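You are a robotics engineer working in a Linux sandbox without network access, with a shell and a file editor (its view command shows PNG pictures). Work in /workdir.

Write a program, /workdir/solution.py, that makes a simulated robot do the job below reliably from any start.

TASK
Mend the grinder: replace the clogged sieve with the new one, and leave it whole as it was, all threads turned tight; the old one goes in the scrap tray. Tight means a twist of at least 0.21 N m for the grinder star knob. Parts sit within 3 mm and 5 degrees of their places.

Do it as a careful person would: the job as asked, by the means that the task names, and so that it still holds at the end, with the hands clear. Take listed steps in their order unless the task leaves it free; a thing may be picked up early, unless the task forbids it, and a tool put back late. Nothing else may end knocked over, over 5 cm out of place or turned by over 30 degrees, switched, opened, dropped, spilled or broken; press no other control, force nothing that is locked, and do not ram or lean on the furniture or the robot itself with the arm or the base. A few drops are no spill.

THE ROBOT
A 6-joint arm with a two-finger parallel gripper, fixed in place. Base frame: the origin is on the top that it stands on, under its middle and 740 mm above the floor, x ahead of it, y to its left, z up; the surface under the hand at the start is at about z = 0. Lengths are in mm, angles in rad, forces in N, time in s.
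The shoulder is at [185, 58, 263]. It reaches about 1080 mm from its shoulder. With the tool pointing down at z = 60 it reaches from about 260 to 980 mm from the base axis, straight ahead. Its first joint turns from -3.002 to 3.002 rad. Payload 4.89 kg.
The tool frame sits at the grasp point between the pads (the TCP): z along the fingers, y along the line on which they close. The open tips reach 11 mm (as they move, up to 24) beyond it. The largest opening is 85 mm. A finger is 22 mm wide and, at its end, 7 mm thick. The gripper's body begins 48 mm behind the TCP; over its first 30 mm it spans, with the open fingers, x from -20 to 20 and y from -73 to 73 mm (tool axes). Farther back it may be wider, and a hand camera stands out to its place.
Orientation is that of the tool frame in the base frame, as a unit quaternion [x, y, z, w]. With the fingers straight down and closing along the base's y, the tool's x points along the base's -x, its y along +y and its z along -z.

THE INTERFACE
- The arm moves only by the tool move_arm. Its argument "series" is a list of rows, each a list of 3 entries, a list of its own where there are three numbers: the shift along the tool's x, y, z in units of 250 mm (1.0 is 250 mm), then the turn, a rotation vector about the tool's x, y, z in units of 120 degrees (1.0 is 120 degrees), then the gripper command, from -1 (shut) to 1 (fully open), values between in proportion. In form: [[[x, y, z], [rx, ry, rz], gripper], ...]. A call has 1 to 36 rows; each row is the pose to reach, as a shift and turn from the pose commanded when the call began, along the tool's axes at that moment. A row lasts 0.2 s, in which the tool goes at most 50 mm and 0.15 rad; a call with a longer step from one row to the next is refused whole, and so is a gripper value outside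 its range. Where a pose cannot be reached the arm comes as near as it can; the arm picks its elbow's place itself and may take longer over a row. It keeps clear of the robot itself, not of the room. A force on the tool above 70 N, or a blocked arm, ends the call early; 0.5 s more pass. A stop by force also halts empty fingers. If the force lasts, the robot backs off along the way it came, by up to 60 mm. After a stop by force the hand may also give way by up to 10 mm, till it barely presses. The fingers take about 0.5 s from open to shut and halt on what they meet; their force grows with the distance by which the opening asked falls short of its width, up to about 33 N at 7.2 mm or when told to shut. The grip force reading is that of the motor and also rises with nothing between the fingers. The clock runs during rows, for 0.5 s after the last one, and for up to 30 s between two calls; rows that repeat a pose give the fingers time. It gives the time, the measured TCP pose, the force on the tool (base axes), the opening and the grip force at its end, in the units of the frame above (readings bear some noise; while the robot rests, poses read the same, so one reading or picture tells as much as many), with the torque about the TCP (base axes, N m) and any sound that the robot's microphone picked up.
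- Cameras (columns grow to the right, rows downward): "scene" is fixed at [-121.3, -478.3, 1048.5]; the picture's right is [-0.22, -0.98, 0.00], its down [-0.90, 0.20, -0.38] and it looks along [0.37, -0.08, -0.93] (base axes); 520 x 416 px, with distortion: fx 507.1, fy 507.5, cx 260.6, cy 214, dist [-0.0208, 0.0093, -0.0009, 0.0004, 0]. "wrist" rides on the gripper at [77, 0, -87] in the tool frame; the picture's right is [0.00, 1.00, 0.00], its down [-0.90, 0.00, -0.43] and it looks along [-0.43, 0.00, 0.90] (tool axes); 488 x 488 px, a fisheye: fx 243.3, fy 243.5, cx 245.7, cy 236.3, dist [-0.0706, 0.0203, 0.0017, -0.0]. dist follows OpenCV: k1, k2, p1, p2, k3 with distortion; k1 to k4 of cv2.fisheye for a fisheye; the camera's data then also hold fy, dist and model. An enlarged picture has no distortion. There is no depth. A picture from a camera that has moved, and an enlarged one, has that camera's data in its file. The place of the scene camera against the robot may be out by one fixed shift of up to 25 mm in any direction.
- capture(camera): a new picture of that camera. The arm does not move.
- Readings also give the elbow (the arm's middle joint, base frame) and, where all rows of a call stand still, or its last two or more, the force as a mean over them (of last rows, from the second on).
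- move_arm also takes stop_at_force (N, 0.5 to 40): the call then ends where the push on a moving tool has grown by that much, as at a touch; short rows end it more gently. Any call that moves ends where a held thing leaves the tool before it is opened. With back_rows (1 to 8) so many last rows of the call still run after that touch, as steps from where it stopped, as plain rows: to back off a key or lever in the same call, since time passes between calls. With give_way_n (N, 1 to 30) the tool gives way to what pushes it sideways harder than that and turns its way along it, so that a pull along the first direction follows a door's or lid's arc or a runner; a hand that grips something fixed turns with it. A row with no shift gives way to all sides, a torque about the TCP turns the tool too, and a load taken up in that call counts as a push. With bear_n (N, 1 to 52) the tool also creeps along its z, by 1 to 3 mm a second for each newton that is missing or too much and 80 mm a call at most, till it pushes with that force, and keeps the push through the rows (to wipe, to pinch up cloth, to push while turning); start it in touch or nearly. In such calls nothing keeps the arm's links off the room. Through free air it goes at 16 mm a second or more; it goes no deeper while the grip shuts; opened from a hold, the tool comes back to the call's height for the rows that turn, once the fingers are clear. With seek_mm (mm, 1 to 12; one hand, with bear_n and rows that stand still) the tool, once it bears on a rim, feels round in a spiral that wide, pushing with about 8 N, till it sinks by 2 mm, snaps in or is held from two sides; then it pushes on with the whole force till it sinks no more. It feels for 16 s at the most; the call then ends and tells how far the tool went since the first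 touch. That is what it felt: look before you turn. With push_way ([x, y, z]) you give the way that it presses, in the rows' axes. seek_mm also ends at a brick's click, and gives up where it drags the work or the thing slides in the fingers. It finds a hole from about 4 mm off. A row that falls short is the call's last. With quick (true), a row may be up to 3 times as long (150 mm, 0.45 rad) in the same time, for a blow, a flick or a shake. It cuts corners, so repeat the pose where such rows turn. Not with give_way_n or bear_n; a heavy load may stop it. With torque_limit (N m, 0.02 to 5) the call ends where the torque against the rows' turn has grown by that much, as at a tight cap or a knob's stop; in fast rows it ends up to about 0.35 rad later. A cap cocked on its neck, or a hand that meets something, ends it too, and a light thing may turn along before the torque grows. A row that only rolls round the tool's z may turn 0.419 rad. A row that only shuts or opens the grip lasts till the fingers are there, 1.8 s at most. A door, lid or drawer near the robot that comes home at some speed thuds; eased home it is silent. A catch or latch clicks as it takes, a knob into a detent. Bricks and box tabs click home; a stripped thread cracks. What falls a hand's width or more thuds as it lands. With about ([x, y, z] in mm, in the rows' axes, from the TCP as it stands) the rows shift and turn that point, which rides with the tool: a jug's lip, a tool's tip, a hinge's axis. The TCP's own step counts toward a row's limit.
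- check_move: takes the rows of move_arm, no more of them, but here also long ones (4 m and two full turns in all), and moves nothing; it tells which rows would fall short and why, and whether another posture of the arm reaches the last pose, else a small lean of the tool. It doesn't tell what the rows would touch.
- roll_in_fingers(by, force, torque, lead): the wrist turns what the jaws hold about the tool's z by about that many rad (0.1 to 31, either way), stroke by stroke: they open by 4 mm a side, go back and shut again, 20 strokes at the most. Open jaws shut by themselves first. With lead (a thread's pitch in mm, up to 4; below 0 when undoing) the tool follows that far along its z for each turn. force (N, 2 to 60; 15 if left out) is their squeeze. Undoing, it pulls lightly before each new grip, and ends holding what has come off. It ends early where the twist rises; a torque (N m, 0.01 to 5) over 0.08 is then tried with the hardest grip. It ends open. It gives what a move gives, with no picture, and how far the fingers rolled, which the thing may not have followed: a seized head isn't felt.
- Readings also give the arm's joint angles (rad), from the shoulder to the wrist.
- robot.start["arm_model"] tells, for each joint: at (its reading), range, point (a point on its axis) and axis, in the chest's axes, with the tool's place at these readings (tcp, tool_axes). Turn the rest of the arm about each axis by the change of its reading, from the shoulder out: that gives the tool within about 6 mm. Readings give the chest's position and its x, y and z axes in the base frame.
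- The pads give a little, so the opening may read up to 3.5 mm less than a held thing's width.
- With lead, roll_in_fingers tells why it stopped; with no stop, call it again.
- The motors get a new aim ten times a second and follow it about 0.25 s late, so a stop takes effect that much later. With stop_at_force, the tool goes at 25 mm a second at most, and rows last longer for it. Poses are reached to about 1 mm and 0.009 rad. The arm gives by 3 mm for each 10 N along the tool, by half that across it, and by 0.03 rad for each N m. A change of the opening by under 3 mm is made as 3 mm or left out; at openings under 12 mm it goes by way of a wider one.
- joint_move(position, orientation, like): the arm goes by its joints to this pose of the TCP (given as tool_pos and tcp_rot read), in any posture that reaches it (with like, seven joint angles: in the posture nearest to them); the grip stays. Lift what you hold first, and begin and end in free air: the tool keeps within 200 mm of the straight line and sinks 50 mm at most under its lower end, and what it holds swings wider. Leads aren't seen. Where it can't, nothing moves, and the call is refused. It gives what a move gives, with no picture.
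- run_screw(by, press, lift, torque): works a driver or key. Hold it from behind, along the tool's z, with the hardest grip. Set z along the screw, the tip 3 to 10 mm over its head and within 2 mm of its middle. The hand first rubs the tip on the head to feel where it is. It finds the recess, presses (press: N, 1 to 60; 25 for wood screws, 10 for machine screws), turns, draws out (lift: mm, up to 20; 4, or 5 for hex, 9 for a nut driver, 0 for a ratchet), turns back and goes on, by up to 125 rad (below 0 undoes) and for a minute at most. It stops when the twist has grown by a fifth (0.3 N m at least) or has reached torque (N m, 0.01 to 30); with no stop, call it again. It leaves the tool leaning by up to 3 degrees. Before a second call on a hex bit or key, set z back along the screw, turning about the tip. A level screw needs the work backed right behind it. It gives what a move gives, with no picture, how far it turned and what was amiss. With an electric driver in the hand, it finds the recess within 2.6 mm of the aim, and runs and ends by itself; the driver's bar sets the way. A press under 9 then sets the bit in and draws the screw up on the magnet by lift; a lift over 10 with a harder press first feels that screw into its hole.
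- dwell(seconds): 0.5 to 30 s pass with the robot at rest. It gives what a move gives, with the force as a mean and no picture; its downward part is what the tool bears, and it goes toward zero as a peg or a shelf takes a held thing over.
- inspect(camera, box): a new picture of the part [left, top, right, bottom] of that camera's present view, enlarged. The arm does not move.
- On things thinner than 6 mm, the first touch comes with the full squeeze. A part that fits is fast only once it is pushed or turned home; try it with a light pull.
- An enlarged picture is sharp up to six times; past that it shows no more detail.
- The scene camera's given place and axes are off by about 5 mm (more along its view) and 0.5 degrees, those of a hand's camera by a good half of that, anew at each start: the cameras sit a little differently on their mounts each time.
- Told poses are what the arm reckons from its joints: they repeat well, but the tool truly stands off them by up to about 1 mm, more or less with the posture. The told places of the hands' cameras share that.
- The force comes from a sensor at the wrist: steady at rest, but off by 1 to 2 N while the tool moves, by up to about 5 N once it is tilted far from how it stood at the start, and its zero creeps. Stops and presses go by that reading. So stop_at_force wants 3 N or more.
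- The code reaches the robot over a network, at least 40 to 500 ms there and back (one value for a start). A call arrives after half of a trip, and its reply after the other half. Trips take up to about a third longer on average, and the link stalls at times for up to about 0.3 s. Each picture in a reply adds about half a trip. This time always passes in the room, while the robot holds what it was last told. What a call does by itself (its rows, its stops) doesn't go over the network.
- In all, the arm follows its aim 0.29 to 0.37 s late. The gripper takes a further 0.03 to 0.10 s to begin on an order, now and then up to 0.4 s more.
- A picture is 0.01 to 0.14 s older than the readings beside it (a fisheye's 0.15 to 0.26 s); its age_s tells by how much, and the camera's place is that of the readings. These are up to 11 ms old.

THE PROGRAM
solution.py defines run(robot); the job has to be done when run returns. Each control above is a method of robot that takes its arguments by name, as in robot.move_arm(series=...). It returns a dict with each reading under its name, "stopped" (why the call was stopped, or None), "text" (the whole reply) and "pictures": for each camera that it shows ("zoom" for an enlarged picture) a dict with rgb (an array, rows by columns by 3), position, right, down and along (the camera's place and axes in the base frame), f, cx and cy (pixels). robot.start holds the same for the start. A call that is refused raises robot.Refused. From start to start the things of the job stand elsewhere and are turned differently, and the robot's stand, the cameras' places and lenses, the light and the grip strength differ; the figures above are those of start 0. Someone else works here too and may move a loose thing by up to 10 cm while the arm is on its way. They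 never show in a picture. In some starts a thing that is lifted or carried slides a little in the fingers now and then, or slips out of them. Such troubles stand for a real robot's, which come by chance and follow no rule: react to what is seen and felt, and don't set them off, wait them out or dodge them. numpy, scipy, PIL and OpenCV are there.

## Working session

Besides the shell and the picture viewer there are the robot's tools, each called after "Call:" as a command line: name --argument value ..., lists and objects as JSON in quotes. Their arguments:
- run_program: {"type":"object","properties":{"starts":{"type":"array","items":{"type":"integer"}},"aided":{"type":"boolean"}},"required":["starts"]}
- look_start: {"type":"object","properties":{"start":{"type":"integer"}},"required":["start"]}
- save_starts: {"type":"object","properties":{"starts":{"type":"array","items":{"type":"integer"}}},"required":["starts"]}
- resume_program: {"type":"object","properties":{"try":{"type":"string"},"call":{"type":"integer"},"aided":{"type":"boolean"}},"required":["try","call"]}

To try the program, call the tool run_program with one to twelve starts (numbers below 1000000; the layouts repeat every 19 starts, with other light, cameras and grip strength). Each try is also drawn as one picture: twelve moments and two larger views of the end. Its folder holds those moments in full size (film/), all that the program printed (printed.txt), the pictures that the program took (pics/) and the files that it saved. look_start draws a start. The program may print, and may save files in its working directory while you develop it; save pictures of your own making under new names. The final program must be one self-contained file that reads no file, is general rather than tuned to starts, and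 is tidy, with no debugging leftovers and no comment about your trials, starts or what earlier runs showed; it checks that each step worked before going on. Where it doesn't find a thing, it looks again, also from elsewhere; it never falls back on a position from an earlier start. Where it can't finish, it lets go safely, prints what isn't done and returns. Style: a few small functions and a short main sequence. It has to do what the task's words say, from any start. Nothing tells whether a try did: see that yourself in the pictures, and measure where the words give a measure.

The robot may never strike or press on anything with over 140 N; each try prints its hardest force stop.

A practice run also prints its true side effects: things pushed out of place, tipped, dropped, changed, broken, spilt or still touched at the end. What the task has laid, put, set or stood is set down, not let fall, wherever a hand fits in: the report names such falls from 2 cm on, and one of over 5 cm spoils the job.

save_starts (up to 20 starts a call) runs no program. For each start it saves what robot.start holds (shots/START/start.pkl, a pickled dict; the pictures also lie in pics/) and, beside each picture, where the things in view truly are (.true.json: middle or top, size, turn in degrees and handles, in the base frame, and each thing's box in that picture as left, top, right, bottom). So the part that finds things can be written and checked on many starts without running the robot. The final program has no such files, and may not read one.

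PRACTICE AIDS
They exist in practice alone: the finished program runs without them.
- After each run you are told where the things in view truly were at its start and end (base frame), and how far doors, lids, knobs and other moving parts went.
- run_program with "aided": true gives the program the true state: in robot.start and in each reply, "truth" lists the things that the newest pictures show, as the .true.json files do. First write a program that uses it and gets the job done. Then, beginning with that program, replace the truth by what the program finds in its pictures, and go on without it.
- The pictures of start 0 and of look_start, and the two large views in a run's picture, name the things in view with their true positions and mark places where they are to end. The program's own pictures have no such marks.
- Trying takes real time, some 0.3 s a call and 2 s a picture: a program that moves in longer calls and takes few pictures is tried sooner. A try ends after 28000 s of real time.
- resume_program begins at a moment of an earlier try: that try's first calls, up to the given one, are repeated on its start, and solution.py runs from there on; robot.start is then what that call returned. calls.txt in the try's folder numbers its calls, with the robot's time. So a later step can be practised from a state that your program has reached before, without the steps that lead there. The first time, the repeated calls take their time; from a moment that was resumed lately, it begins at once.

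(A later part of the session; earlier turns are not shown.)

```bash
cd /workdir/dev; ls; wc -l main.py; sed -n 1,420p main.py
```

```text
M2.npy
a.png
b.png
b.sh
c.png
cases.pkl
e1.py
ed.py
f.sh
hook.py
inj.py
lib0.py
lib1.py
m1.py
main.py
main_v1.py
main_v2.py
models.py
mont.py
o1.py
o10.py
o11.py
o12.py
o13.py
o14.py
o15.py
o16.py
o17.py
o18.py
o19.py
o2.py
o20.py
o21.py
o22.py
o3.py
o4.py
o5.py
o6.py
o7.py
o8.py
o9.py
sc_a.png
sc_b.png
t1.py
t2.py
t3.py
t4.py
t5.py
t6.py
u.py
vis.py
vm.py
wr_a.png
wr_b.png
x1.py
x2.py
x3.py
1238 main.py
"""Mends the grain grinder: swaps its clogged sieve for the new one and closes it again.

Lengths are in mm and angles in rad. A pose is a 4x4 matrix in the base frame;
a part's origin is the middle of its underside.
"""
from contextlib import suppress
from dataclasses import dataclass

import cv2
import numpy as np
from scipy.ndimage import map_coordinates
from scipy.optimize import least_squares
from scipy.spatial import cKDTree
from scipy.spatial.transform import Rotation

UP = np.array([0.0, 0.0, 1.0])
TRIES = 6
SURVEY_Z = 330      # TCP height that clears everything on the bench
TRAVEL_Z = 235      # TCP height that clears the whole grinder
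CLEARANCE = 14      # between a carried part and what lies beneath it
GAP = 12            # by which the open jaws are wider than a part
WRIST_LIMIT = 3.0
STROKE = 0.4        # half the swing that the cover leaves the fingers round a knob
TIGHT = 0.32        # N m, well above the 0.21 asked for


class Mishap(Exception):
    """A step did not work, but may be tried again."""


class Failure(Exception):
    """The job cannot be finished."""


# ---------------------------------------------------------------- geometry

def wrap(angle):
    return (angle + np.pi) % (2 * np.pi) - np.pi


def unit(angle):
    return np.stack([np.cos(angle), np.sin(angle), np.zeros_like(angle)], -1)


def turn(rotvec):
    return Rotation.from_rotvec(rotvec).as_matrix()


def frame(origin, rotation=np.eye(3)):
    pose = np.eye(4)
    pose[:3, :3], pose[:3, 3] = rotation, origin
    return pose


def upright(origin, yaw=0.0):
    return frame(origin, turn(UP * yaw))


def downward(origin, yaw):
    """The tool pointing down, with its camera on the side of yaw."""
    return frame(origin, turn(UP * yaw) @ np.diag([1, -1, -1]))


def tilted(tool, angle, beyond=0.0):
    """The tool leant back from its camera's side, about a point that far beyond the TCP."""
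    return tool @ frame([0, 0, beyond], turn([0, angle, 0])) @ frame([0, 0, -beyond])


def raised(pose, height):
    return frame(UP * height) @ pose


def at_height(pose, z):
    return raised(pose, z - pose[2, 3])


def at_least(pose, z):
    return at_height(pose, max(z, pose[2, 3]))


def nudged(pose, step):
    """The pose shifted by step[:3] and turned by step[3:] about its origin, in base axes."""
    return frame(pose[:3, 3] + step[:3], turn(step[3:]) @ pose[:3, :3])


def leaning(toward, angle):
    """The turn that leans the vertical by this angle toward this direction."""
    return turn(angle * unit(toward + np.pi / 2))


def heading(pose):
    return np.arctan2(pose[1, 0], pose[0, 0])


def lean(pose):
    return np.arccos(np.clip(pose[2, 2], -1, 1))


def apart(a, b):
    """The level distance between two poses."""
    return np.linalg.norm(a[:2, 3] - b[:2, 3])


def within(points, pose, half):
    """Whether points lie over the rectangle of these half sides about the pose."""
    return (np.abs(((points - pose[:3, 3]) @ pose[:3, :3])[..., :2]) < half).all(-1)


def grid(middle, half, step):
    t = np.arange(-half, half + step / 2, step)
    x, y = np.meshgrid(t, t)
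    return np.dstack([x, y, 0 * x]) + middle


# ---------------------------------------------------------------- the parts

def rim(radius, z, face=1, wall=1, at=(0, 0), lobes=0.0, n=60):
    """A round edge between a level face (1 up, -1 down) and a wall (1 outer, -1 inner, 0 hidden).

    Each point holds its place, the edge's direction and the normals of face and wall."""
    a = np.arange(n) * 2 * np.pi / n
    r = (radius + lobes * np.cos(5 * a))[:, None]
    along = r * unit(a + np.pi / 2) - 5 * lobes * np.sin(5 * a)[:, None] * unit(a)
    along /= np.linalg.norm(along, axis=1, keepdims=True)
    return np.stack([r * unit(a) + [*at, z], along, np.tile(UP * face, (n, 1)),
                     wall * np.cross(along, UP)], 1)


def rectangle(half_x, half_y, z):
    """The four upper edges of a box, in the form that rim gives."""
    return np.array([[(out + t * np.cross(UP, out)) * [half_x, half_y, 0] + UP * z,
                      np.cross(UP, out), UP, out]
                     for out in unit(np.arange(4) * np.pi / 2) for t in np.linspace(-0.97, 0.97, 22)])


def placed(edges, pose):
    edges = edges @ pose[:3, :3].T
    edges[:, 0] += pose[:3, 3]
    return edges


@dataclass(eq=False)
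class Shape:
    edges: np.ndarray   # those that show when it stands
    body: np.ndarray    # those by which it is known any way up
    radius: float
    height: float
    grip: float     # TCP height above the underside
    width: float    # opening of the jaws that hold it
    socket: float   # how far it sinks into or onto its place
    match: float    # the least agreement with a close picture that shows it standing
    likeness: float     # the same for pictures from all sides that show it toppled
    waist: tuple    # height and width at which it is taken when it lies toppled
    fold: int = 0   # its symmetry; 0 for a round part

    def turns(self, pose, count):
        """Evenly spread turns about its axis, within its symmetry."""
        angles = (np.arange(count) - count // 2) / count * 2 * np.pi / self.fold if self.fold else [0]
        return [pose[:3, :3] @ turn(UP * a) for a in angles]


@dataclass(eq=False)
class Part:
    name: str
    shape: Shape
    home: np.ndarray            # where it is put into the grinder
    pose: np.ndarray = None     # where it was last seen
    yaw: float = 0.0            # how the hand best stands to it
    before: list = None         # the survey from before it was picked up, till it stands again

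    def point(self, height):
        """The point of its axis at this height above its underside."""
        return self.pose[:3] @ [0, 0, height, 1]

    @property
    def middle(self):
        return self.point(self.shape.height / 2)


STUD_ANGLES = np.radians([210.0, 90.0, 330.0])
STUDS = 70 * unit(STUD_ANGLES)
KNOB_TOP = np.concatenate([rim(14.2, 21, lobes=1.16), rim(2.9, 21, wall=0, lobes=0.2, n=15)])
COVER_TOP = np.concatenate([rim(28, 93), rim(25.4, 93, wall=0), rim(52, 44)])
EARS = np.concatenate([rim(r, 8, wall=wall, at=stud[:2], n=24)
                       for stud in STUDS for r, wall in ((12, 1), (3.3, -1))])
KNOB_HEAD = np.concatenate([KNOB_TOP, rim(14.2, 8, face=-1, lobes=1.16)])
THROAT_TOP = np.concatenate([rim(29, 10), rim(29, 6, face=-1), rim(6.9, 28, wall=0, n=40)])
SIEVE_TOP = np.concatenate([rim(28.4, 34), rim(26.1, 34, wall=0)])
KNOB = Shape(KNOB_HEAD, np.concatenate([KNOB_HEAD, rim(8, 0, face=-1, n=30)]),
             radius=16, height=21, grip=29.5, width=30, socket=6, match=0.58, likeness=0.6, waist=(14.5, 30), fold=5)
COVER = Shape(np.concatenate([COVER_TOP, EARS]),
              np.concatenate([COVER_TOP, rim(52, 0, face=-1), rim(49, 0, face=-1, wall=0)]),
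              radius=82, height=93, grip=90, width=55.5, socket=20, match=0.3, likeness=0.52, waist=(90, 55.5), fold=3)
THROAT = Shape(THROAT_TOP, np.concatenate([THROAT_TOP, rim(25, 0, face=-1)]),
               radius=29, height=28, grip=36.5, width=21.5, socket=6, match=0.75, likeness=0.52, waist=(8, 58))
SIEVE = Shape(np.concatenate([SIEVE_TOP, rim(28.4, 0, face=-1, n=20), rim(26.1, 0, face=-1, wall=-1, n=20)]),
              np.concatenate([SIEVE_TOP, placed(SIEVE_TOP, downward(UP * 34, 0))]),
              radius=29, height=34, grip=35, width=57.5, socket=26, match=0.58, likeness=0.62, waist=(17, 57))
PLATE_Z, EAR_Z, THROAT_Z, TRAY_Z = 82, 90, 110, 4
THREAD = 6          # how far a knob screws down
STROKE_Z = 124      # TCP height at which the fingers hold a knob all along its thread
BOX_HALF, BOX_Z = (95, 90), 70
LEDGES = (BOX_Z, PLATE_Z, EAR_Z + THREAD / 2, THROAT_Z)     # where a fallen part may rest on the grinder
BASE = np.concatenate([rectangle(*BOX_HALF, BOX_Z), rectangle(117, 12, 8), rim(31, 108), rim(15, 108),
                       *[rim(r, PLATE_Z) for r in (50, 67, 84)],
                       *[rim(3, 102, at=stud[:2], n=6) for stud in STUDS]])
TRAY = np.concatenate([rectangle(60, 50, 28), rectangle(25, 15, TRAY_Z)])
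ROUND_GRINDER = np.concatenate([rim(84.2, PLATE_Z, n=90), placed(COVER_TOP, frame(UP * PLATE_Z))])
GRINDER = np.concatenate([ROUND_GRINDER] + [placed(KNOB_TOP, upright(stud + UP * EAR_Z, np.pi / 10))
                                            for stud in STUDS])


# ---------------------------------------------------------------- seeing

def sample(image, at):
    return cv2.remap(image, at.astype(np.float32), None, cv2.INTER_LINEAR)


class View:
    """A picture with its camera; mount is the camera's error, in its own axes."""

    def __init__(self, picture, mount=np.zeros(6)):
        self.camera = picture
        self.tone = cv2.GaussianBlur(np.log(picture["rgb"].astype(np.float32) + 15), (0, 0), 1.2)
        gx, gy = self.slope = [cv2.Sobel(self.tone, -1, *d, scale=1 / 8) for d in ((1, 0), (0, 1))]
        xx, yy, xy = (gx * gx).mean(2), (gy * gy).mean(2), (gx * gy).mean(2)
        self.steepness = np.sqrt(xx + yy)
        self.grain = np.dstack([xx - yy, 2 * xy]) / (xx + yy + 0.012 ** 2)[..., None]
        self.remount(mount)

    def remount(self, mount):
        axes = np.array([self.camera[k] for k in ("right", "down", "along")])
        self.eye = self.camera["position"] + mount[:3] @ axes
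        self.axes = turn(mount[3:]) @ axes

    def shrunk(self, scale):
        c = self.camera
        small = View({**c, "rgb": cv2.resize(c["rgb"], None, fx=scale, fy=scale, interpolation=cv2.INTER_AREA),
                      "f": c["f"] * scale, "fy": c.get("fy", c["f"]) * scale,
                      "cx": (c["cx"] + 0.5) * scale - 0.5, "cy": (c["cy"] + 0.5) * scale - 0.5})
        small.eye, small.axes = self.eye, self.axes
        return small

    def pixel(self, points):
        c = self.camera
        x, y, z = np.moveaxis((points - self.eye) @ self.axes.T, -1, 0)
        off = np.hypot(x, y) + 1e-9
        if c.get("model") == "fisheye":
            angle = np.arctan2(off, z)
            spread = angle * np.polyval([*c["dist"][::-1], 1], angle ** 2)
        else:
            spread = off / np.maximum(z, 1e-3)
            spread *= np.polyval([*c.get("dist", [0, 0])[1::-1], 1], np.minimum(spread, 1) ** 2)
        return np.stack([c["f"] * spread * x / off + c["cx"],
                         c.get("fy", c["f"]) * spread * y / off + c["cy"]], -1)

    def shows(self, points):
        at = self.pixel(points)
        return ((at > 0) & (at < self.tone.shape[1::-1])).all(-1)

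    def facing(self, edges, points):
        """Whether the face or the wall at each edge point looks toward the camera."""
        sight = self.eye - points
        return ((sight * edges[:, 2]).sum(-1) > 0) | ((sight * edges[:, 3]).sum(-1) > 0)

    def trace(self, edges, points):
        """Where edge points lie in the picture, and the edge's normals there."""
        at = self.pixel(points)
        way = self.pixel(points + edges[:, 1] / 2) - at
        return at, way[..., ::-1] * [1, -1] / (np.linalg.norm(way, axis=-1, keepdims=True) + 1e-9)


def agreement(view, edges, shifts=np.zeros((1, 3))):
    """How well the picture's edges run along the model's (-1 to 1), for each shift of the model."""
    scores = []
    for chunk in np.array_split(shifts, 1 + len(shifts) // 2000):
        points = edges[:, 0] + chunk[:, None]
        at, normal = view.trace(edges, points)
        grain, (nx, ny) = sample(view.grain, at), np.moveaxis(normal, -1, 0)
        along = grain[..., 0] * (nx * nx - ny * ny) + grain[..., 1] * 2 * nx * ny
        scores.append(np.average(along, 1, view.facing(edges, points) + 1e-9))
    return np.concatenate(scores)


def best(matches, count=None):
    return sorted(matches, key=lambda match: -match[0])[:count]


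def peaks(scores, places, spacing, count):
    """The indices of the best few places that lie this far apart."""
    for _ in range(count):
        top = scores.argmax()
        yield top
        scores = np.where(np.linalg.norm(places - places[top], axis=1) < spacing, -1, scores)


def search(views, edges, places, turns=(np.eye(3),), count=1):
    """The best few (score, pose) of the model among these places and turns."""
    places = places.reshape(-1, 3)
    places = places[np.any([view.shows(places) for view in views], 0)]
    if not len(places):
        return []
    scores = np.array([np.mean([agreement(view, placed(edges, frame(0, t)), places) for view in views], 0)
                       for t in turns])
    return [(scores[:, i].max(), frame(places[i], turns[scores[:, i].argmax()]))
            for i in peaks(scores.max(0), places[:, :2], 15, count)]


def snap(view, edges, pose, reach):
    """Pairs the model's edge points with picture edges within reach; gives their misfit(pose)."""
    world = placed(edges, pose)
    seen = view.facing(world, world[:, 0])
    edges, world = edges[seen], world[seen]
    at, normal = view.trace(world, world[:, 0])
    scale = view.camera["f"] / np.linalg.norm(world[:, 0] - view.eye, axis=1)
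    steps = np.linspace(-1, 1, 41)
    line = at[:, None] + np.outer(np.maximum(reach * scale, 2), steps)[..., None] * normal[:, None]
    across = sum(sample(g, line) * normal[:, None, k, None] for k, g in enumerate(view.slope))
    strength = np.sqrt((across ** 2).mean(2))
    inner = strength[:, 1:-1]
    crests = inner * (inner > strength[:, :-2]) * (inner >= strength[:, 2:])
    pick = np.arange(len(at)), np.argmax(np.sqrt(crests) * np.exp(-steps[1:-1] ** 2), 1)
    found = line[:, 1:-1][pick]
    weight = crests[pick] ** 2 / (crests[pick] ** 2 + 0.012 ** 2) / scale
    return lambda pose: weight * ((view.pixel(placed(edges, pose)[:, 0]) - found) * normal).sum(1)


def solve(misfit, start, reach):
    """Robust least squares on unknowns that are scaled by their prior spread."""
    return least_squares(lambda x: np.concatenate([*misfit(x), 0.2 * reach * x]), start,
                         loss="cauchy", f_scale=0.25 * reach, max_nfev=15).x


def refine(views, edges, pose, slack, coarseness=1.0):
    """The (score, pose) that fits best nearby; slack is the spread of 3 shifts and 3 turns."""
    step = np.zeros(6)
    for reach in coarseness * np.array([2.0, 1.4, 1.0, 0.7, 0.6]):
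        pairs = [snap(view, edges, nudged(pose, step * slack), reach) for view in views]
        step = solve(lambda x: [misfit(nudged(pose, x * slack)) for misfit in pairs], step, reach)
    pose = nudged(pose, step * slack)
    return np.mean([agreement(view, placed(edges, pose)) for view in views]), pose


def spot_lying(views, shape, middle, floors):
    """The (score, pose) of a part that rests any way up near this place, on a floor at one of these heights."""
    step, centred = 1.2 + shape.radius / 14, frame(-UP * shape.height / 2)
    edges = placed(shape.body, centred)
    coarse = [view.shrunk(2 / step * np.linalg.norm(middle - view.eye) / view.camera["f"]) for view in views]
    places = np.array([grid([*middle[:2], z], 11 * step, step) for z in floors])
    tilts = [leaning(2.4 * i, np.arccos(1 - i / 125)) for i in range(251)]
    scores, poses = map(np.array, zip(*[match for tilt in tilts for match in search(
        coarse, edges[::4], places - UP * (edges[:, 0] @ tilt[2]).min(), [tilt], 2)]))
    varied = peaks(scores, np.hstack([poses[:, :3, 2], poses[:, :3, 3] / shape.radius]), 0.4, 36)
    slack = np.array([3, 3, 3, 0.15, 0.15, 0.15])
    fits = [refine(coarse, edges, poses[i], slack, step) for i in varied]
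    for count, fine in ((36, step / 2), (10, step / 4), (3, 1), (2, 1)):
        cube = np.array([grid(UP * z * fine, 2 * fine, fine) for z in range(-2, 3)])
        fits = [search(views, edges[::2], cube + pose[:3, 3], shape.turns(pose, 12 if shape is KNOB else 1))[0]
                for _, pose in best(fits, count)]
        fits = [refine(views, edges, pose, slack, max(fine, 1)) for _, pose in fits]
        score, pose = best(fits)[0]
        fits.append((score, pose @ downward(UP * (2 * shape.waist[0] - shape.height), 0)))
    return score, pose @ centred


def spot_changes(before, after, places, size, count):
    """The few places that look most changed between two sets of views from the same poses."""
    change = 0
    for old, new in zip(before, after):
        differs = np.abs(new.tone - old.tone).max(2) - 1.5 * np.minimum(old.steepness, new.steepness)
        differs = cv2.GaussianBlur(np.clip(differs - 0.05, 0, 0.2), (0, 0), size / 3)
        change += np.sqrt(map_coordinates(differs, new.pixel(places).T[::-1], order=1))
    return [places[i] for i in peaks(change, places[:, :2], 2 * size, count) if change[i] > 0.2]


def spot_grinder(view, places):
    """Likely poses of the whole grinder in one picture, the best first."""
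    outline = np.concatenate([GRINDER[::3], rectangle(*BOX_HALF, BOX_Z - 5)])
    turns = [turn(UP * a) for a in np.radians(np.arange(0, 360, 5))]
    found = [match for _, pose in search([view], ROUND_GRINDER[::3], places, count=10)
             for match in search([view], outline, grid(pose[:3, 3], 6, 2), turns)]
    return best(found)


def calibrate(views, rough):
    """Fits the grinder's pose and the hand camera's mount error to views from all round."""
    spread = np.array([3, 3, 5, 0.006, 0.006, 0.006, 10, 10, 0, 0, 0, 0.05])

    def grinder(x):
        for view in views:
            view.remount((x * spread)[:6])
        return nudged(rough, (x * spread)[6:])

    def misfit(x):
        pose = grinder(x)
        return [pair(pose) for pair in pairs]

    near = np.array([grid(rough[:3, 3] + UP * z, 14, 1.4) for z in range(-12, 13, 4)])
    poses = [search([view], GRINDER[::3], near, [rough[:3, :3]])[0][1] for view in views]
    x = np.zeros(len(spread))
    for reach in (4.0, 3.0, 2.0, 1.4, 1.0, 0.7, 0.6):
        pairs = [snap(view, GRINDER, pose, reach) for view, pose in zip(views, poses)]
        x = solve(misfit, x, reach)
        poses = [grinder(x)] * len(views)
    score = np.mean([agreement(view, placed(GRINDER, poses[0])) for view in views])
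    return score, poses[0], (x * spread)[:6]


def spot_tray(view, middle):
    """The pose of the red tray, its x along the long side, if the picture shows all of it."""
    places = grid([*middle[:2], 26], 500, 2)
    tone = sample(view.tone, view.pixel(places))
    red = np.uint8(tone[..., 0] - tone[..., 1:].max(2) > 0.55)
    for outline in cv2.findContours(red, cv2.RETR_EXTERNAL, cv2.CHAIN_APPROX_SIMPLE)[0]:
        corners = np.float32(places[outline[:, 0, 1], outline[:, 0, 0], :2])
        centre, size, degrees = cv2.minAreaRect(corners)
        if 108 < max(size) < 150 and 88 < min(size) < 130:
            return upright([*centre, 0], np.radians(degrees + 90 * (size[1] > size[0])))
    return None
```

```bash
cd /workdir/dev; sed -n 420,830p main.py
```

```text
def bare_bench(view, places, middle):
    """Which of these points of the bench the picture shows plain and of the hue that lies round the middle."""
    at = view.pixel(places)
    tone = cv2.blur(sample(view.tone, at), (3, 3))
    light = tone.mean(2)
    hue = tone - light[..., None]
    around = (np.abs(np.linalg.norm(places - middle, axis=2) - 200) < 50) & view.shows(places)
    plain = (sample(view.steepness, at) < 0.025) & (light > np.median(light[around]) - 0.7)
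    plain &= np.linalg.norm(hue - np.median(hue[around & plain], 0), axis=2) < 0.027
    _, patch, stats, _ = cv2.connectedComponentsWithStats(np.uint8(plain), connectivity=4)
    return plain & (stats[patch, cv2.CC_STAT_AREA] > 600)


# ---------------------------------------------------------------- the arm

class Arm:
    """Moves by absolute poses; aim is the pose last commanded, pose the one measured."""

    def __init__(self, robot):
        self.robot, start = robot, robot.start
        self.read(start)
        self.aim, self.opening = self.pose, 85
        model = start["arm_model"]
        self.pivot = np.add(start["chest position"], model["point"][0])
        self.offset = np.subtract(model["tcp"], model["point"][0]) @ model["axis"][1]
        self.lens, self.lens_pose = View(start["pictures"]["wrist"]), self.pose
        self.mount = np.zeros(6)

    def read(self, reply):
        self.pose = frame(reply["tool_pos"], Rotation.from_quat(reply["tcp_rot"]).as_matrix())
        self.lift, self.twist = reply["ft_force"][2], reply["torque"][2]
        self.width = reply["gripper_width"]

    def azimuth(self, place):
        x, y, _ = place - self.pivot
        return np.arctan2(y, x) - np.arcsin(min(1, self.offset / np.hypot(x, y)))

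    def wrist(self, place, yaw):
        """The last joint's angle with the tool pointing down; 0 turns the camera to the base."""
        return wrap(self.azimuth(place) + np.pi - yaw)

    def within_limit(self, place, yaw):
        wrist = self.wrist(place, yaw)
        return yaw + wrist - np.clip(wrist, -WRIST_LIMIT, WRIST_LIMIT)

    def above(self, place, z, wrist=0.0):
        return downward([*place[:2], z], self.azimuth(place) + np.pi - wrist)

    def line(self, start, goal, step=45, arc=0.14):
        """The poses of a straight move, turning the way that the wrist can."""
        a, b = start[:3, 3], goal[:3, 3]
        swing = wrap(self.azimuth(b) - self.azimuth(a))
        swing += self.wrist(a, heading(start)) - self.wrist(b, heading(goal))
        if abs(wrap(swing)) < 0.05 and np.linalg.norm(b - a) < 10:
            swing = wrap(swing)
        rest = Rotation.from_matrix((turn(UP * swing) @ start[:3, :3]).T @ goal[:3, :3]).as_rotvec()
        n = 1 + int(max(np.linalg.norm(b - a) / step, (abs(swing) + np.linalg.norm(rest)) / arc))
        return [frame(a + (b - a) * f, turn(UP * swing * f) @ start[:3, :3] @ turn(rest * f))
                for f in np.arange(1, n + 1) / n]

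    def rows(self, way):
        """The rows for (pose, opening) pairs, with turns that run on past half a turn."""
        rows, last = [], np.array([0, 0, 0, 1])
        for pose, opening in way:
            step = np.linalg.inv(self.aim) @ pose
            quaternion = Rotation.from_matrix(step[:3, :3]).as_quat()
            last = quaternion * np.sign(quaternion @ last)
            twist = 2 * last[:3] / np.sinc(np.arccos(np.clip(last[3], -1, 1)) / np.pi)
            rows.append([list(step[:3, 3] / 250), list(twist / np.radians(120)), opening / 42.5 - 1])
        return rows

    def follow(self, way, **options):
        """Runs through (pose, opening) pairs; True if a touch or twist asked for ended it."""
        for i in range(0, len(way), 36):
            start, part = self.aim, way[i:i + 36]
            reply = self.robot.move_arm(series=self.rows(part), **options)
            self.read(reply)
            self.aim, self.opening = part[-1]
            stopped = reply["stopped"] or ""
            askew = np.linalg.norm((self.pose - self.aim)[:3, :3]) > 0.15
            if "on the row's line" in stopped:
                run = self.aim[:3, 3] - start[:3, 3]
                rest = (self.pose - self.aim)[:3, 3] @ run / (run @ run + 1e-9)
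                self.aim = self.pose if askew else frame(rest * run) @ self.aim
            elif stopped or askew or np.linalg.norm((self.pose - self.aim)[:3, 3]) > 12:
                self.aim = self.pose
                if "torque grew" not in stopped:
                    raise Mishap(stopped or "a pose is out of reach")
            if stopped:
                return True
        return False

    def go(self, *goals, **options):
        way = [pose for a, b in zip([self.aim, *goals], goals) for pose in self.line(a, b)]
        return self.follow([(pose, self.opening) for pose in way + way[-1:]], **options)

    def feel(self, height, force):
        """Goes straight up or down, slowly; True if it met that force on the way."""
        return self.go(raised(self.aim, height), stop_at_force=force)

    def seek(self):
        """Bears down lightly and feels round in a small spiral for a hole."""
        self.read(self.robot.move_arm(series=self.rows([(self.aim, self.opening)] * 2), bear_n=8, seek_mm=4))
        self.aim = frame(self.pose[:3, 3], self.aim[:3, :3])

    def jaws(self, opening):
        self.follow([(self.aim, opening)] * 2)

    def loosen(self):
        self.jaws(min(self.width + 8, 85))

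    def hop(self, goal, z, **options):
        """Goes to the goal, crossing no lower than the height z; True if a touch ended it."""
        self.go(at_least(self.aim, z))
        self.aim = frame(self.pose[:3, 3], self.aim[:3, :3])
        return self.go(at_least(goal, z), **options) or self.go(goal, **options)

    def rise(self, height):
        """Goes up slowly and brings the tool back to pointing down."""
        self.go(downward(self.aim[:3, 3] + UP * height, heading(self.aim)), stop_at_force=20)

    def settle(self, goal, below=0.0):
        """Corrects the aim till the point that far below the TCP measures on its goal."""
        for _ in range(5):
            miss = (goal - self.pose)[:3] @ [0, 0, below, 1]
            swing = wrap(heading(goal) - heading(self.pose))
            if np.linalg.norm(miss[:2]) < 0.45 and abs(miss[2]) < 1 and abs(swing) < 0.005:
                return
            self.go(nudged(self.aim, np.r_[miss, UP * swing] * 0.8))

    def reaches(self, *goals):
        way = [pose for a, b in zip([self.aim, *goals], goals) for pose in self.line(a, b, 200, 1.0)]
        reply = self.robot.check_move(series=self.rows((pose, self.opening) for pose in way[:36]))
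        return "fall short" not in reply["text"]

    def transit(self, goal):
        """Goes to a pose high above the bench, by the joints where a straight line is barred."""
        z = max(goal[2, 3], self.aim[2, 3])
        if not self.reaches(*self.line(at_height(self.aim, z), at_height(goal, z), 60, 0.3)):
            self.go(at_height(self.aim, z))
            quaternion = Rotation.from_matrix(goal[:3, :3]).as_quat()
            self.read(self.robot.joint_move(position=[*goal[:2, 3], z + 70], orientation=list(quaternion)))
            self.aim = self.pose
        self.hop(goal, z)

    def look(self):
        return View(self.robot.capture(camera="wrist")["pictures"]["wrist"], self.mount)

    def zoom(self, point, radius):
        """An enlarged picture of the ball of this radius about the point."""
        self.lens.remount(self.mount)
        point = (self.lens_pose @ np.linalg.inv(self.pose) @ [*point, 1])[:3]
        half = max(41, radius * self.lens.camera["f"] / np.linalg.norm(point - self.lens.eye))
        size = np.array(self.lens.tone.shape[1::-1])
        middle = np.clip(self.lens.pixel(point), 20, size - 20)
        box = [*np.maximum(middle - half, 0), *np.minimum(middle + half, size)]
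        reply = self.robot.inspect(camera="wrist", box=[int(b) for b in box])
        return View(reply["pictures"]["zoom"], self.mount)


# ---------------------------------------------------------------- the bench

def hand(opening):
    """Boxes round fingers, links, knuckles and camera: middle x, half x, half y, depth below the TCP."""
    return np.array([[0, 11, opening / 2 + 10, 24], [0, 20, opening / 2 + 32, -10],
                     [0, 20, 73, -45], [30, 78, 45, -68]])


def gaps(points, tool, opening):
    """For each box of the hand and each point: the level gap, and the TCP height that clears it."""
    x, y, z = ((points - tool[:3, 3] * [1, 1, 0]) @ turn(UP * heading(tool))).T
    middle, half_x, half_y, depth = hand(opening).T[..., None]
    return np.maximum(np.abs(x - middle) - half_x, np.abs(y) - half_y), z + depth


def room(points, tool, opening):
    """How far the hand stands from the nearest of these points, up to 20 mm."""
    gap, height = gaps(points, tool, opening)
    return gap[height > tool[2, 3]].min(initial=20)


def headroom(points, tool, opening, radius=0, hang=0):
    """The least TCP height at which the hand, and a thing hanging in it, clear these points."""
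    gap, height = gaps(points, tool, opening)
    beneath = np.linalg.norm(points[:, :2] - tool[:2, 3], axis=1) < radius + 6
    return max(height[gap < 6].max(initial=0), points[beneath, 2].max(initial=0) + hang)


class Bench:
    """What stands where: the grinder, its parts, the tray and whatever else is not bare bench."""

    def __init__(self):
        self.knobs = [Part(f"star knob {i + 1}", KNOB, frame(stud + UP * (EAR_Z + THREAD)))
                      for i, stud in enumerate(STUDS)]
        self.cover = Part("cover", COVER, frame(UP * PLATE_Z))
        self.throat = Part("feed throat", THROAT, frame(UP * THROAT_Z))
        self.old = Part("clogged sieve", SIEVE, frame(UP * PLATE_Z))
        self.new = Part("new sieve", SIEVE, frame(UP * PLATE_Z))
        self.parts = [*self.knobs, self.cover, self.throat, self.old, self.new]
        self.grinder = self.axis = self.tray = self.places = self.bare = self.views = None

    def set_grinder(self, grinder, yaw):
        self.grinder, self.axis = grinder, grinder[:3, 3]
        self.places = grid(self.axis, 500, 5)
        for part in self.parts:
            part.pose = part.home = grinder @ part.home
            part.yaw = yaw
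        for knob, angle in zip(self.knobs, STUD_ANGLES):
            knob.pose, knob.yaw = raised(knob.home, -THREAD), heading(grinder) + angle

    def chart(self, views):
        self.views = views
        self.bare = np.any([bare_bench(view, self.places, self.axis) for view in views], 0)
        trays = [tray for view in views if (tray := spot_tray(view, self.axis)) is not None]
        if trays and (self.tray is None or apart(self.tray, trays[0]) > 15):
            self.tray = trays[0]

    def known(self, skip=None):
        things = [(BASE, self.grinder), (TRAY, self.tray)]
        things += [(part.shape.edges, part.pose) for part in self.parts if part is not skip]
        return np.concatenate([placed(edges, pose)[:, 0] for edges, pose in things if pose is not None])

    def relief(self):
        """The heights of unknown things: tall if large and far out, but for the drop off the bench's front."""
        strange = ~self.bare & (cKDTree(self.known()[:, :2]).query(self.places[..., :2])[0] > 35)
        _, patch, stats, _ = cv2.connectedComponentsWithStats(np.uint8(strange))
        size = 7 * np.sqrt(stats[patch, cv2.CC_STAT_AREA])
        x, y, _ = np.moveaxis((self.places - self.axis) @ self.grinder[:3, :3], 2, 0)
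        front, behind = np.where(size > 380, 20, 110), 2.5 * np.maximum(np.hypot(x, y) - 110, 1)
        return strange * np.minimum(size, np.where(y < -BOX_HALF[1], front, behind))

    def obstacles(self, skip=None):
        """Points on the tops of all things but this part."""
        height = self.relief()
        return np.concatenate([self.known(skip), (self.places + UP * height[..., None])[height > 0]])

    def free_places(self, part, near):
        """Places with room for the part, off the ways of the sieves, the nearest first."""
        ends = [pose[:3, 3] for pose in (self.tray, self.new.pose) if pose is not None]
        taken = np.concatenate([self.obstacles(part), *np.linspace(self.axis, ends, 30)])
        places = self.places[::2, ::2].reshape(-1, 3)
        places = places[cKDTree(taken[:, :2]).query(places[:, :2])[0] > part.shape.radius + 28]
        return places[np.argsort(np.linalg.norm(places - near[:3, 3], axis=1))]

    def hiding_places(self, part):
        """Where a lost part may stand: on the bench, in the tray or on the grinder."""
        places = grid(self.axis, 450, 3).reshape(-1, 3)
        to_open, to_clutter = (cKDTree(self.places[mask]).query(places)[0]
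                               for mask in (self.relief() < 250, ~self.bare))
        on_box = within(places, self.grinder, BOX_HALF)
        found = [places[~on_box & (to_open < part.shape.radius / 2 + 20) & (to_clutter < 25)]]
        found += [places[on_box] + UP * z for z in LEDGES]
        if self.tray is not None:
            found.append(places[within(places, self.tray, (50, 40))] + UP * TRAY_Z)
        found = np.concatenate(found)
        return found[self.vacant(part, found + UP * part.shape.height / 2)]

    def vacant(self, part, middles):
        """Whether the part could have its middle here: on top of its home, or where no other part is."""
        others = cKDTree([other.middle for other in self.parts if other is not part])
        x, y, z = (middles - part.home[:3, 3]).T
        homely = (np.hypot(x, y) < 25) & (z > part.shape.height / 2 - 4)
        return homely | (others.query(middles)[0] > max(22, 0.6 * part.shape.radius))

    def admits(self, part, pose):
        """Whether the part could lie so, sunk neither into the grinder nor into another part."""
        points = placed(part.shape.body, pose)[:, 0]
        on_plate = np.linalg.norm((points - self.axis)[:, :2], axis=1) < 78
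        ground = np.where(on_plate, PLATE_Z, BOX_Z * within(points, self.grinder, np.subtract(BOX_HALF, 6)))
        return (points[:, 2] > ground - 7).all() and self.vacant(part, pose[:3] @ [0, 0, part.shape.height / 2, 1])

    def floors(self, place):
        """The heights at which a thing may rest at this place."""
        return LEDGES if within(place, self.grinder, BOX_HALF) else (TRAY_Z / 2,)

    def is_home(self, part):
        return apart(part.pose, part.home) < 3 and part.pose[2, 3] < part.home[2, 3] + 3 and lean(part.pose) < 0.1

    def is_scrapped(self, part):
        return within(part.middle, self.tray, (42, 32)) and part.middle[2] < TRAY_Z + part.shape.radius + 2


# ---------------------------------------------------------------- the job

class Job:
    def __init__(self, robot):
        self.robot, self.arm, self.bench = robot, Arm(robot), Bench()
        self.held = self.hold = None    # the part in the fingers and its pose in the tool frame

    # Finding things

    def sight_grinder(self):
        """Finds the grinder roughly, by the scene camera and then from right above."""
        arm = self.arm
        places = grid(0, 950, 5)
        places = places[np.abs(np.linalg.norm(places, axis=2) - 625) < 325]
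        ahead = arm.pose[:3, 3] * [1, 1, 0]
        for swing in (0, 0.5, -0.5, 1.0, -1.0):
            scene = View(self.robot.capture(camera="scene")["pictures"]["scene"])
            near = places[np.linalg.norm(places - arm.pose[:3, 3], axis=1) < 650]
            for view, region in ((scene, places), (arm.look(), near)):
                score, pose = spot_grinder(view, region)[0]
                if score > 0.35:
                    arm.transit(arm.above(pose[:3, 3], SURVEY_Z))
                    score, pose = spot_grinder(arm.look(), grid(pose[:3, 3], 120, 4))[0]
                    if score > 0.42:
                        return pose
            arm.transit(arm.above(turn(UP * swing) @ ahead, SURVEY_Z + 100))
        raise Failure("the grinder was not found")

    def measure(self, _):
        """Looks at the grinder from the side of each knob, which also calibrates the hand camera."""
        arm, rough, views = self.arm, self.sight_grinder(), []
        axis, angles = rough[:3, 3], STUD_ANGLES + heading(rough)
        for angle in sorted(angles, key=lambda a: arm.wrist(axis, a)):
            knob = axis + 70 * unit(angle)
            yaw = np.mean(self.swing(knob, angle))
            arm.hop(downward(axis + UP * TRAVEL_Z, arm.within_limit(axis, yaw)), TRAVEL_Z)
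            views.append(arm.zoom(axis + UP * 110, 105))
            arm.hop(downward(knob + UP * 160, yaw), TRAVEL_Z)
            views.append(arm.zoom(knob + UP * 110, 45))
        score, grinder, mount = calibrate(views, rough)
        if score < 0.35:
            raise Mishap("the grinder could not be measured")
        arm.mount = mount
        self.bench.set_grinder(grinder, min(angles, key=lambda a: abs(arm.wrist(axis, a))))

    def survey(self):
        """Looks round from above the grinder and charts the bench."""
        arm, views = self.arm, {}
        arm.go(at_least(arm.aim, TRAVEL_Z))
        arm.jaws(85)
        for wrist in np.copysign(2.1, arm.wrist(arm.aim[:3, 3], heading(arm.aim))) * np.array([1, 0, -1]):
            arm.hop(arm.above(self.bench.axis, SURVEY_Z, wrist), TRAVEL_Z)
            views[wrist] = arm.look()
        self.bench.chart([views[wrist] for wrist in sorted(views)])

    def hover(self, goal):
        """Goes to this pose, or above what stands there, and slowly by tall things; False if barred."""
        arm, obstacles = self.arm, self.bench.obstacles()
        way = arm.line(arm.aim, goal, 10)
        clear = [headroom(obstacles, pose, arm.opening) + 15 for pose in way]
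        goal = at_least(goal, clear[-1] if clear[-1] < SURVEY_Z else TRAVEL_Z)
        z = min(max(*clear, TRAVEL_Z if len(way) > 6 else 0), SURVEY_Z)
        if room(obstacles, goal, arm.opening) < -25 or not arm.reaches(at_least(arm.aim, z), at_least(goal, z), goal):
            return False
        return not arm.hop(goal, z, **({"stop_at_force": 8} if z == SURVEY_Z else {}))

    def look_round(self, place, z, look):
        """Pictures from all sides that the hand gets to, above a place or on the grinder's side of it."""
        inward = unit(np.arctan2(*(self.bench.axis - place)[1::-1]))
        return [look() for wrist in (2.1, 0, -2.1)
                if any(self.hover(self.arm.above(place + back * inward, z + back / 2, wrist)) for back in (0, 60, 120))]

    def examine(self, part, guess=None):
        """Looks closely where the part should stand; True if it is there, with its pose renewed."""
        shape, guess = part.shape, part.pose if guess is None else guess
        place = guess[:3, 3]
        if lean(guess) > 0.1 or not self.hover(downward(place + UP * (shape.grip + 60), self.grip_yaw(part, guess))):
            return False
        view = self.arm.zoom(place + UP * shape.height * 0.6, shape.radius + 28)
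        turns = shape.turns(guess, 12 if shape is KNOB else 24)
        _, pose = search([view], shape.edges[::2], grid(place, 12, 0.8), turns)[0]
        score, pose = refine([view], shape.edges, pose, np.array([2, 2, 1, 0, 0, 0.1 * bool(shape.fold)]))
        if score < shape.match:
            return False
        part.pose, part.before = pose, None
        return True

    def scrutinize(self, part, middle):
        """Looks at a place from all sides; gives the (score, pose) of the part there, any way up."""
        shape = part.shape
        views = self.look_round(middle, middle[2] + shape.height + 90,
                                lambda: self.arm.zoom(middle, 1.4 * shape.radius + 25))
        if len(views) < 2:
            return 0, None
        score, pose = spot_lying(views, shape, middle, self.bench.floors(middle))
        if score < 0.6 * shape.match or not self.bench.admits(part, pose):
            return 0, None
        if shape is SIEVE and pose[:3, 2] @ (UP - 0.3 * unit(self.arm.azimuth(middle))) < 0:
            pose = pose @ downward(UP * shape.height, 0)
        if lean(pose) < 0.1:
            return float(self.examine(part, upright(pose[:3, 3], heading(part.pose)))), part.pose
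        return score - 0.15 * (len(views) < 3), pose

    def identify(self, part, middles):
        """Scrutinizes these places till one clearly holds the part; True if the best will do."""
        score, pose = part.shape.likeness, None
        for middle in middles:
            if score < part.shape.likeness + 0.12:
                score, pose = best([(score, pose), self.scrutinize(part, middle)])[0]
        if pose is not None:
            part.pose = pose
        return pose is not None

    def lookouts(self, last):
        """Sets of views in which to search: from above the grinder, the last place and the bench around."""
        yield self.bench.views
        for place in (last, *(self.bench.axis + 250 * unit(np.arange(6) * np.pi / 3))):
            yield self.look_round(place, TRAVEL_Z, self.arm.look)

    def hunt(self, part):
        """Searches for a part that is not where it was last seen."""
        bench, shape = self.bench, part.shape
        self.survey()
        places, half = bench.hiding_places(part), UP * shape.height / 2
        if part.before:
            leads = spot_changes(part.before, bench.views, places + half, shape.radius, 5)
            leads.sort(key=lambda middle: np.linalg.norm((middle - part.middle)[:2]))
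```

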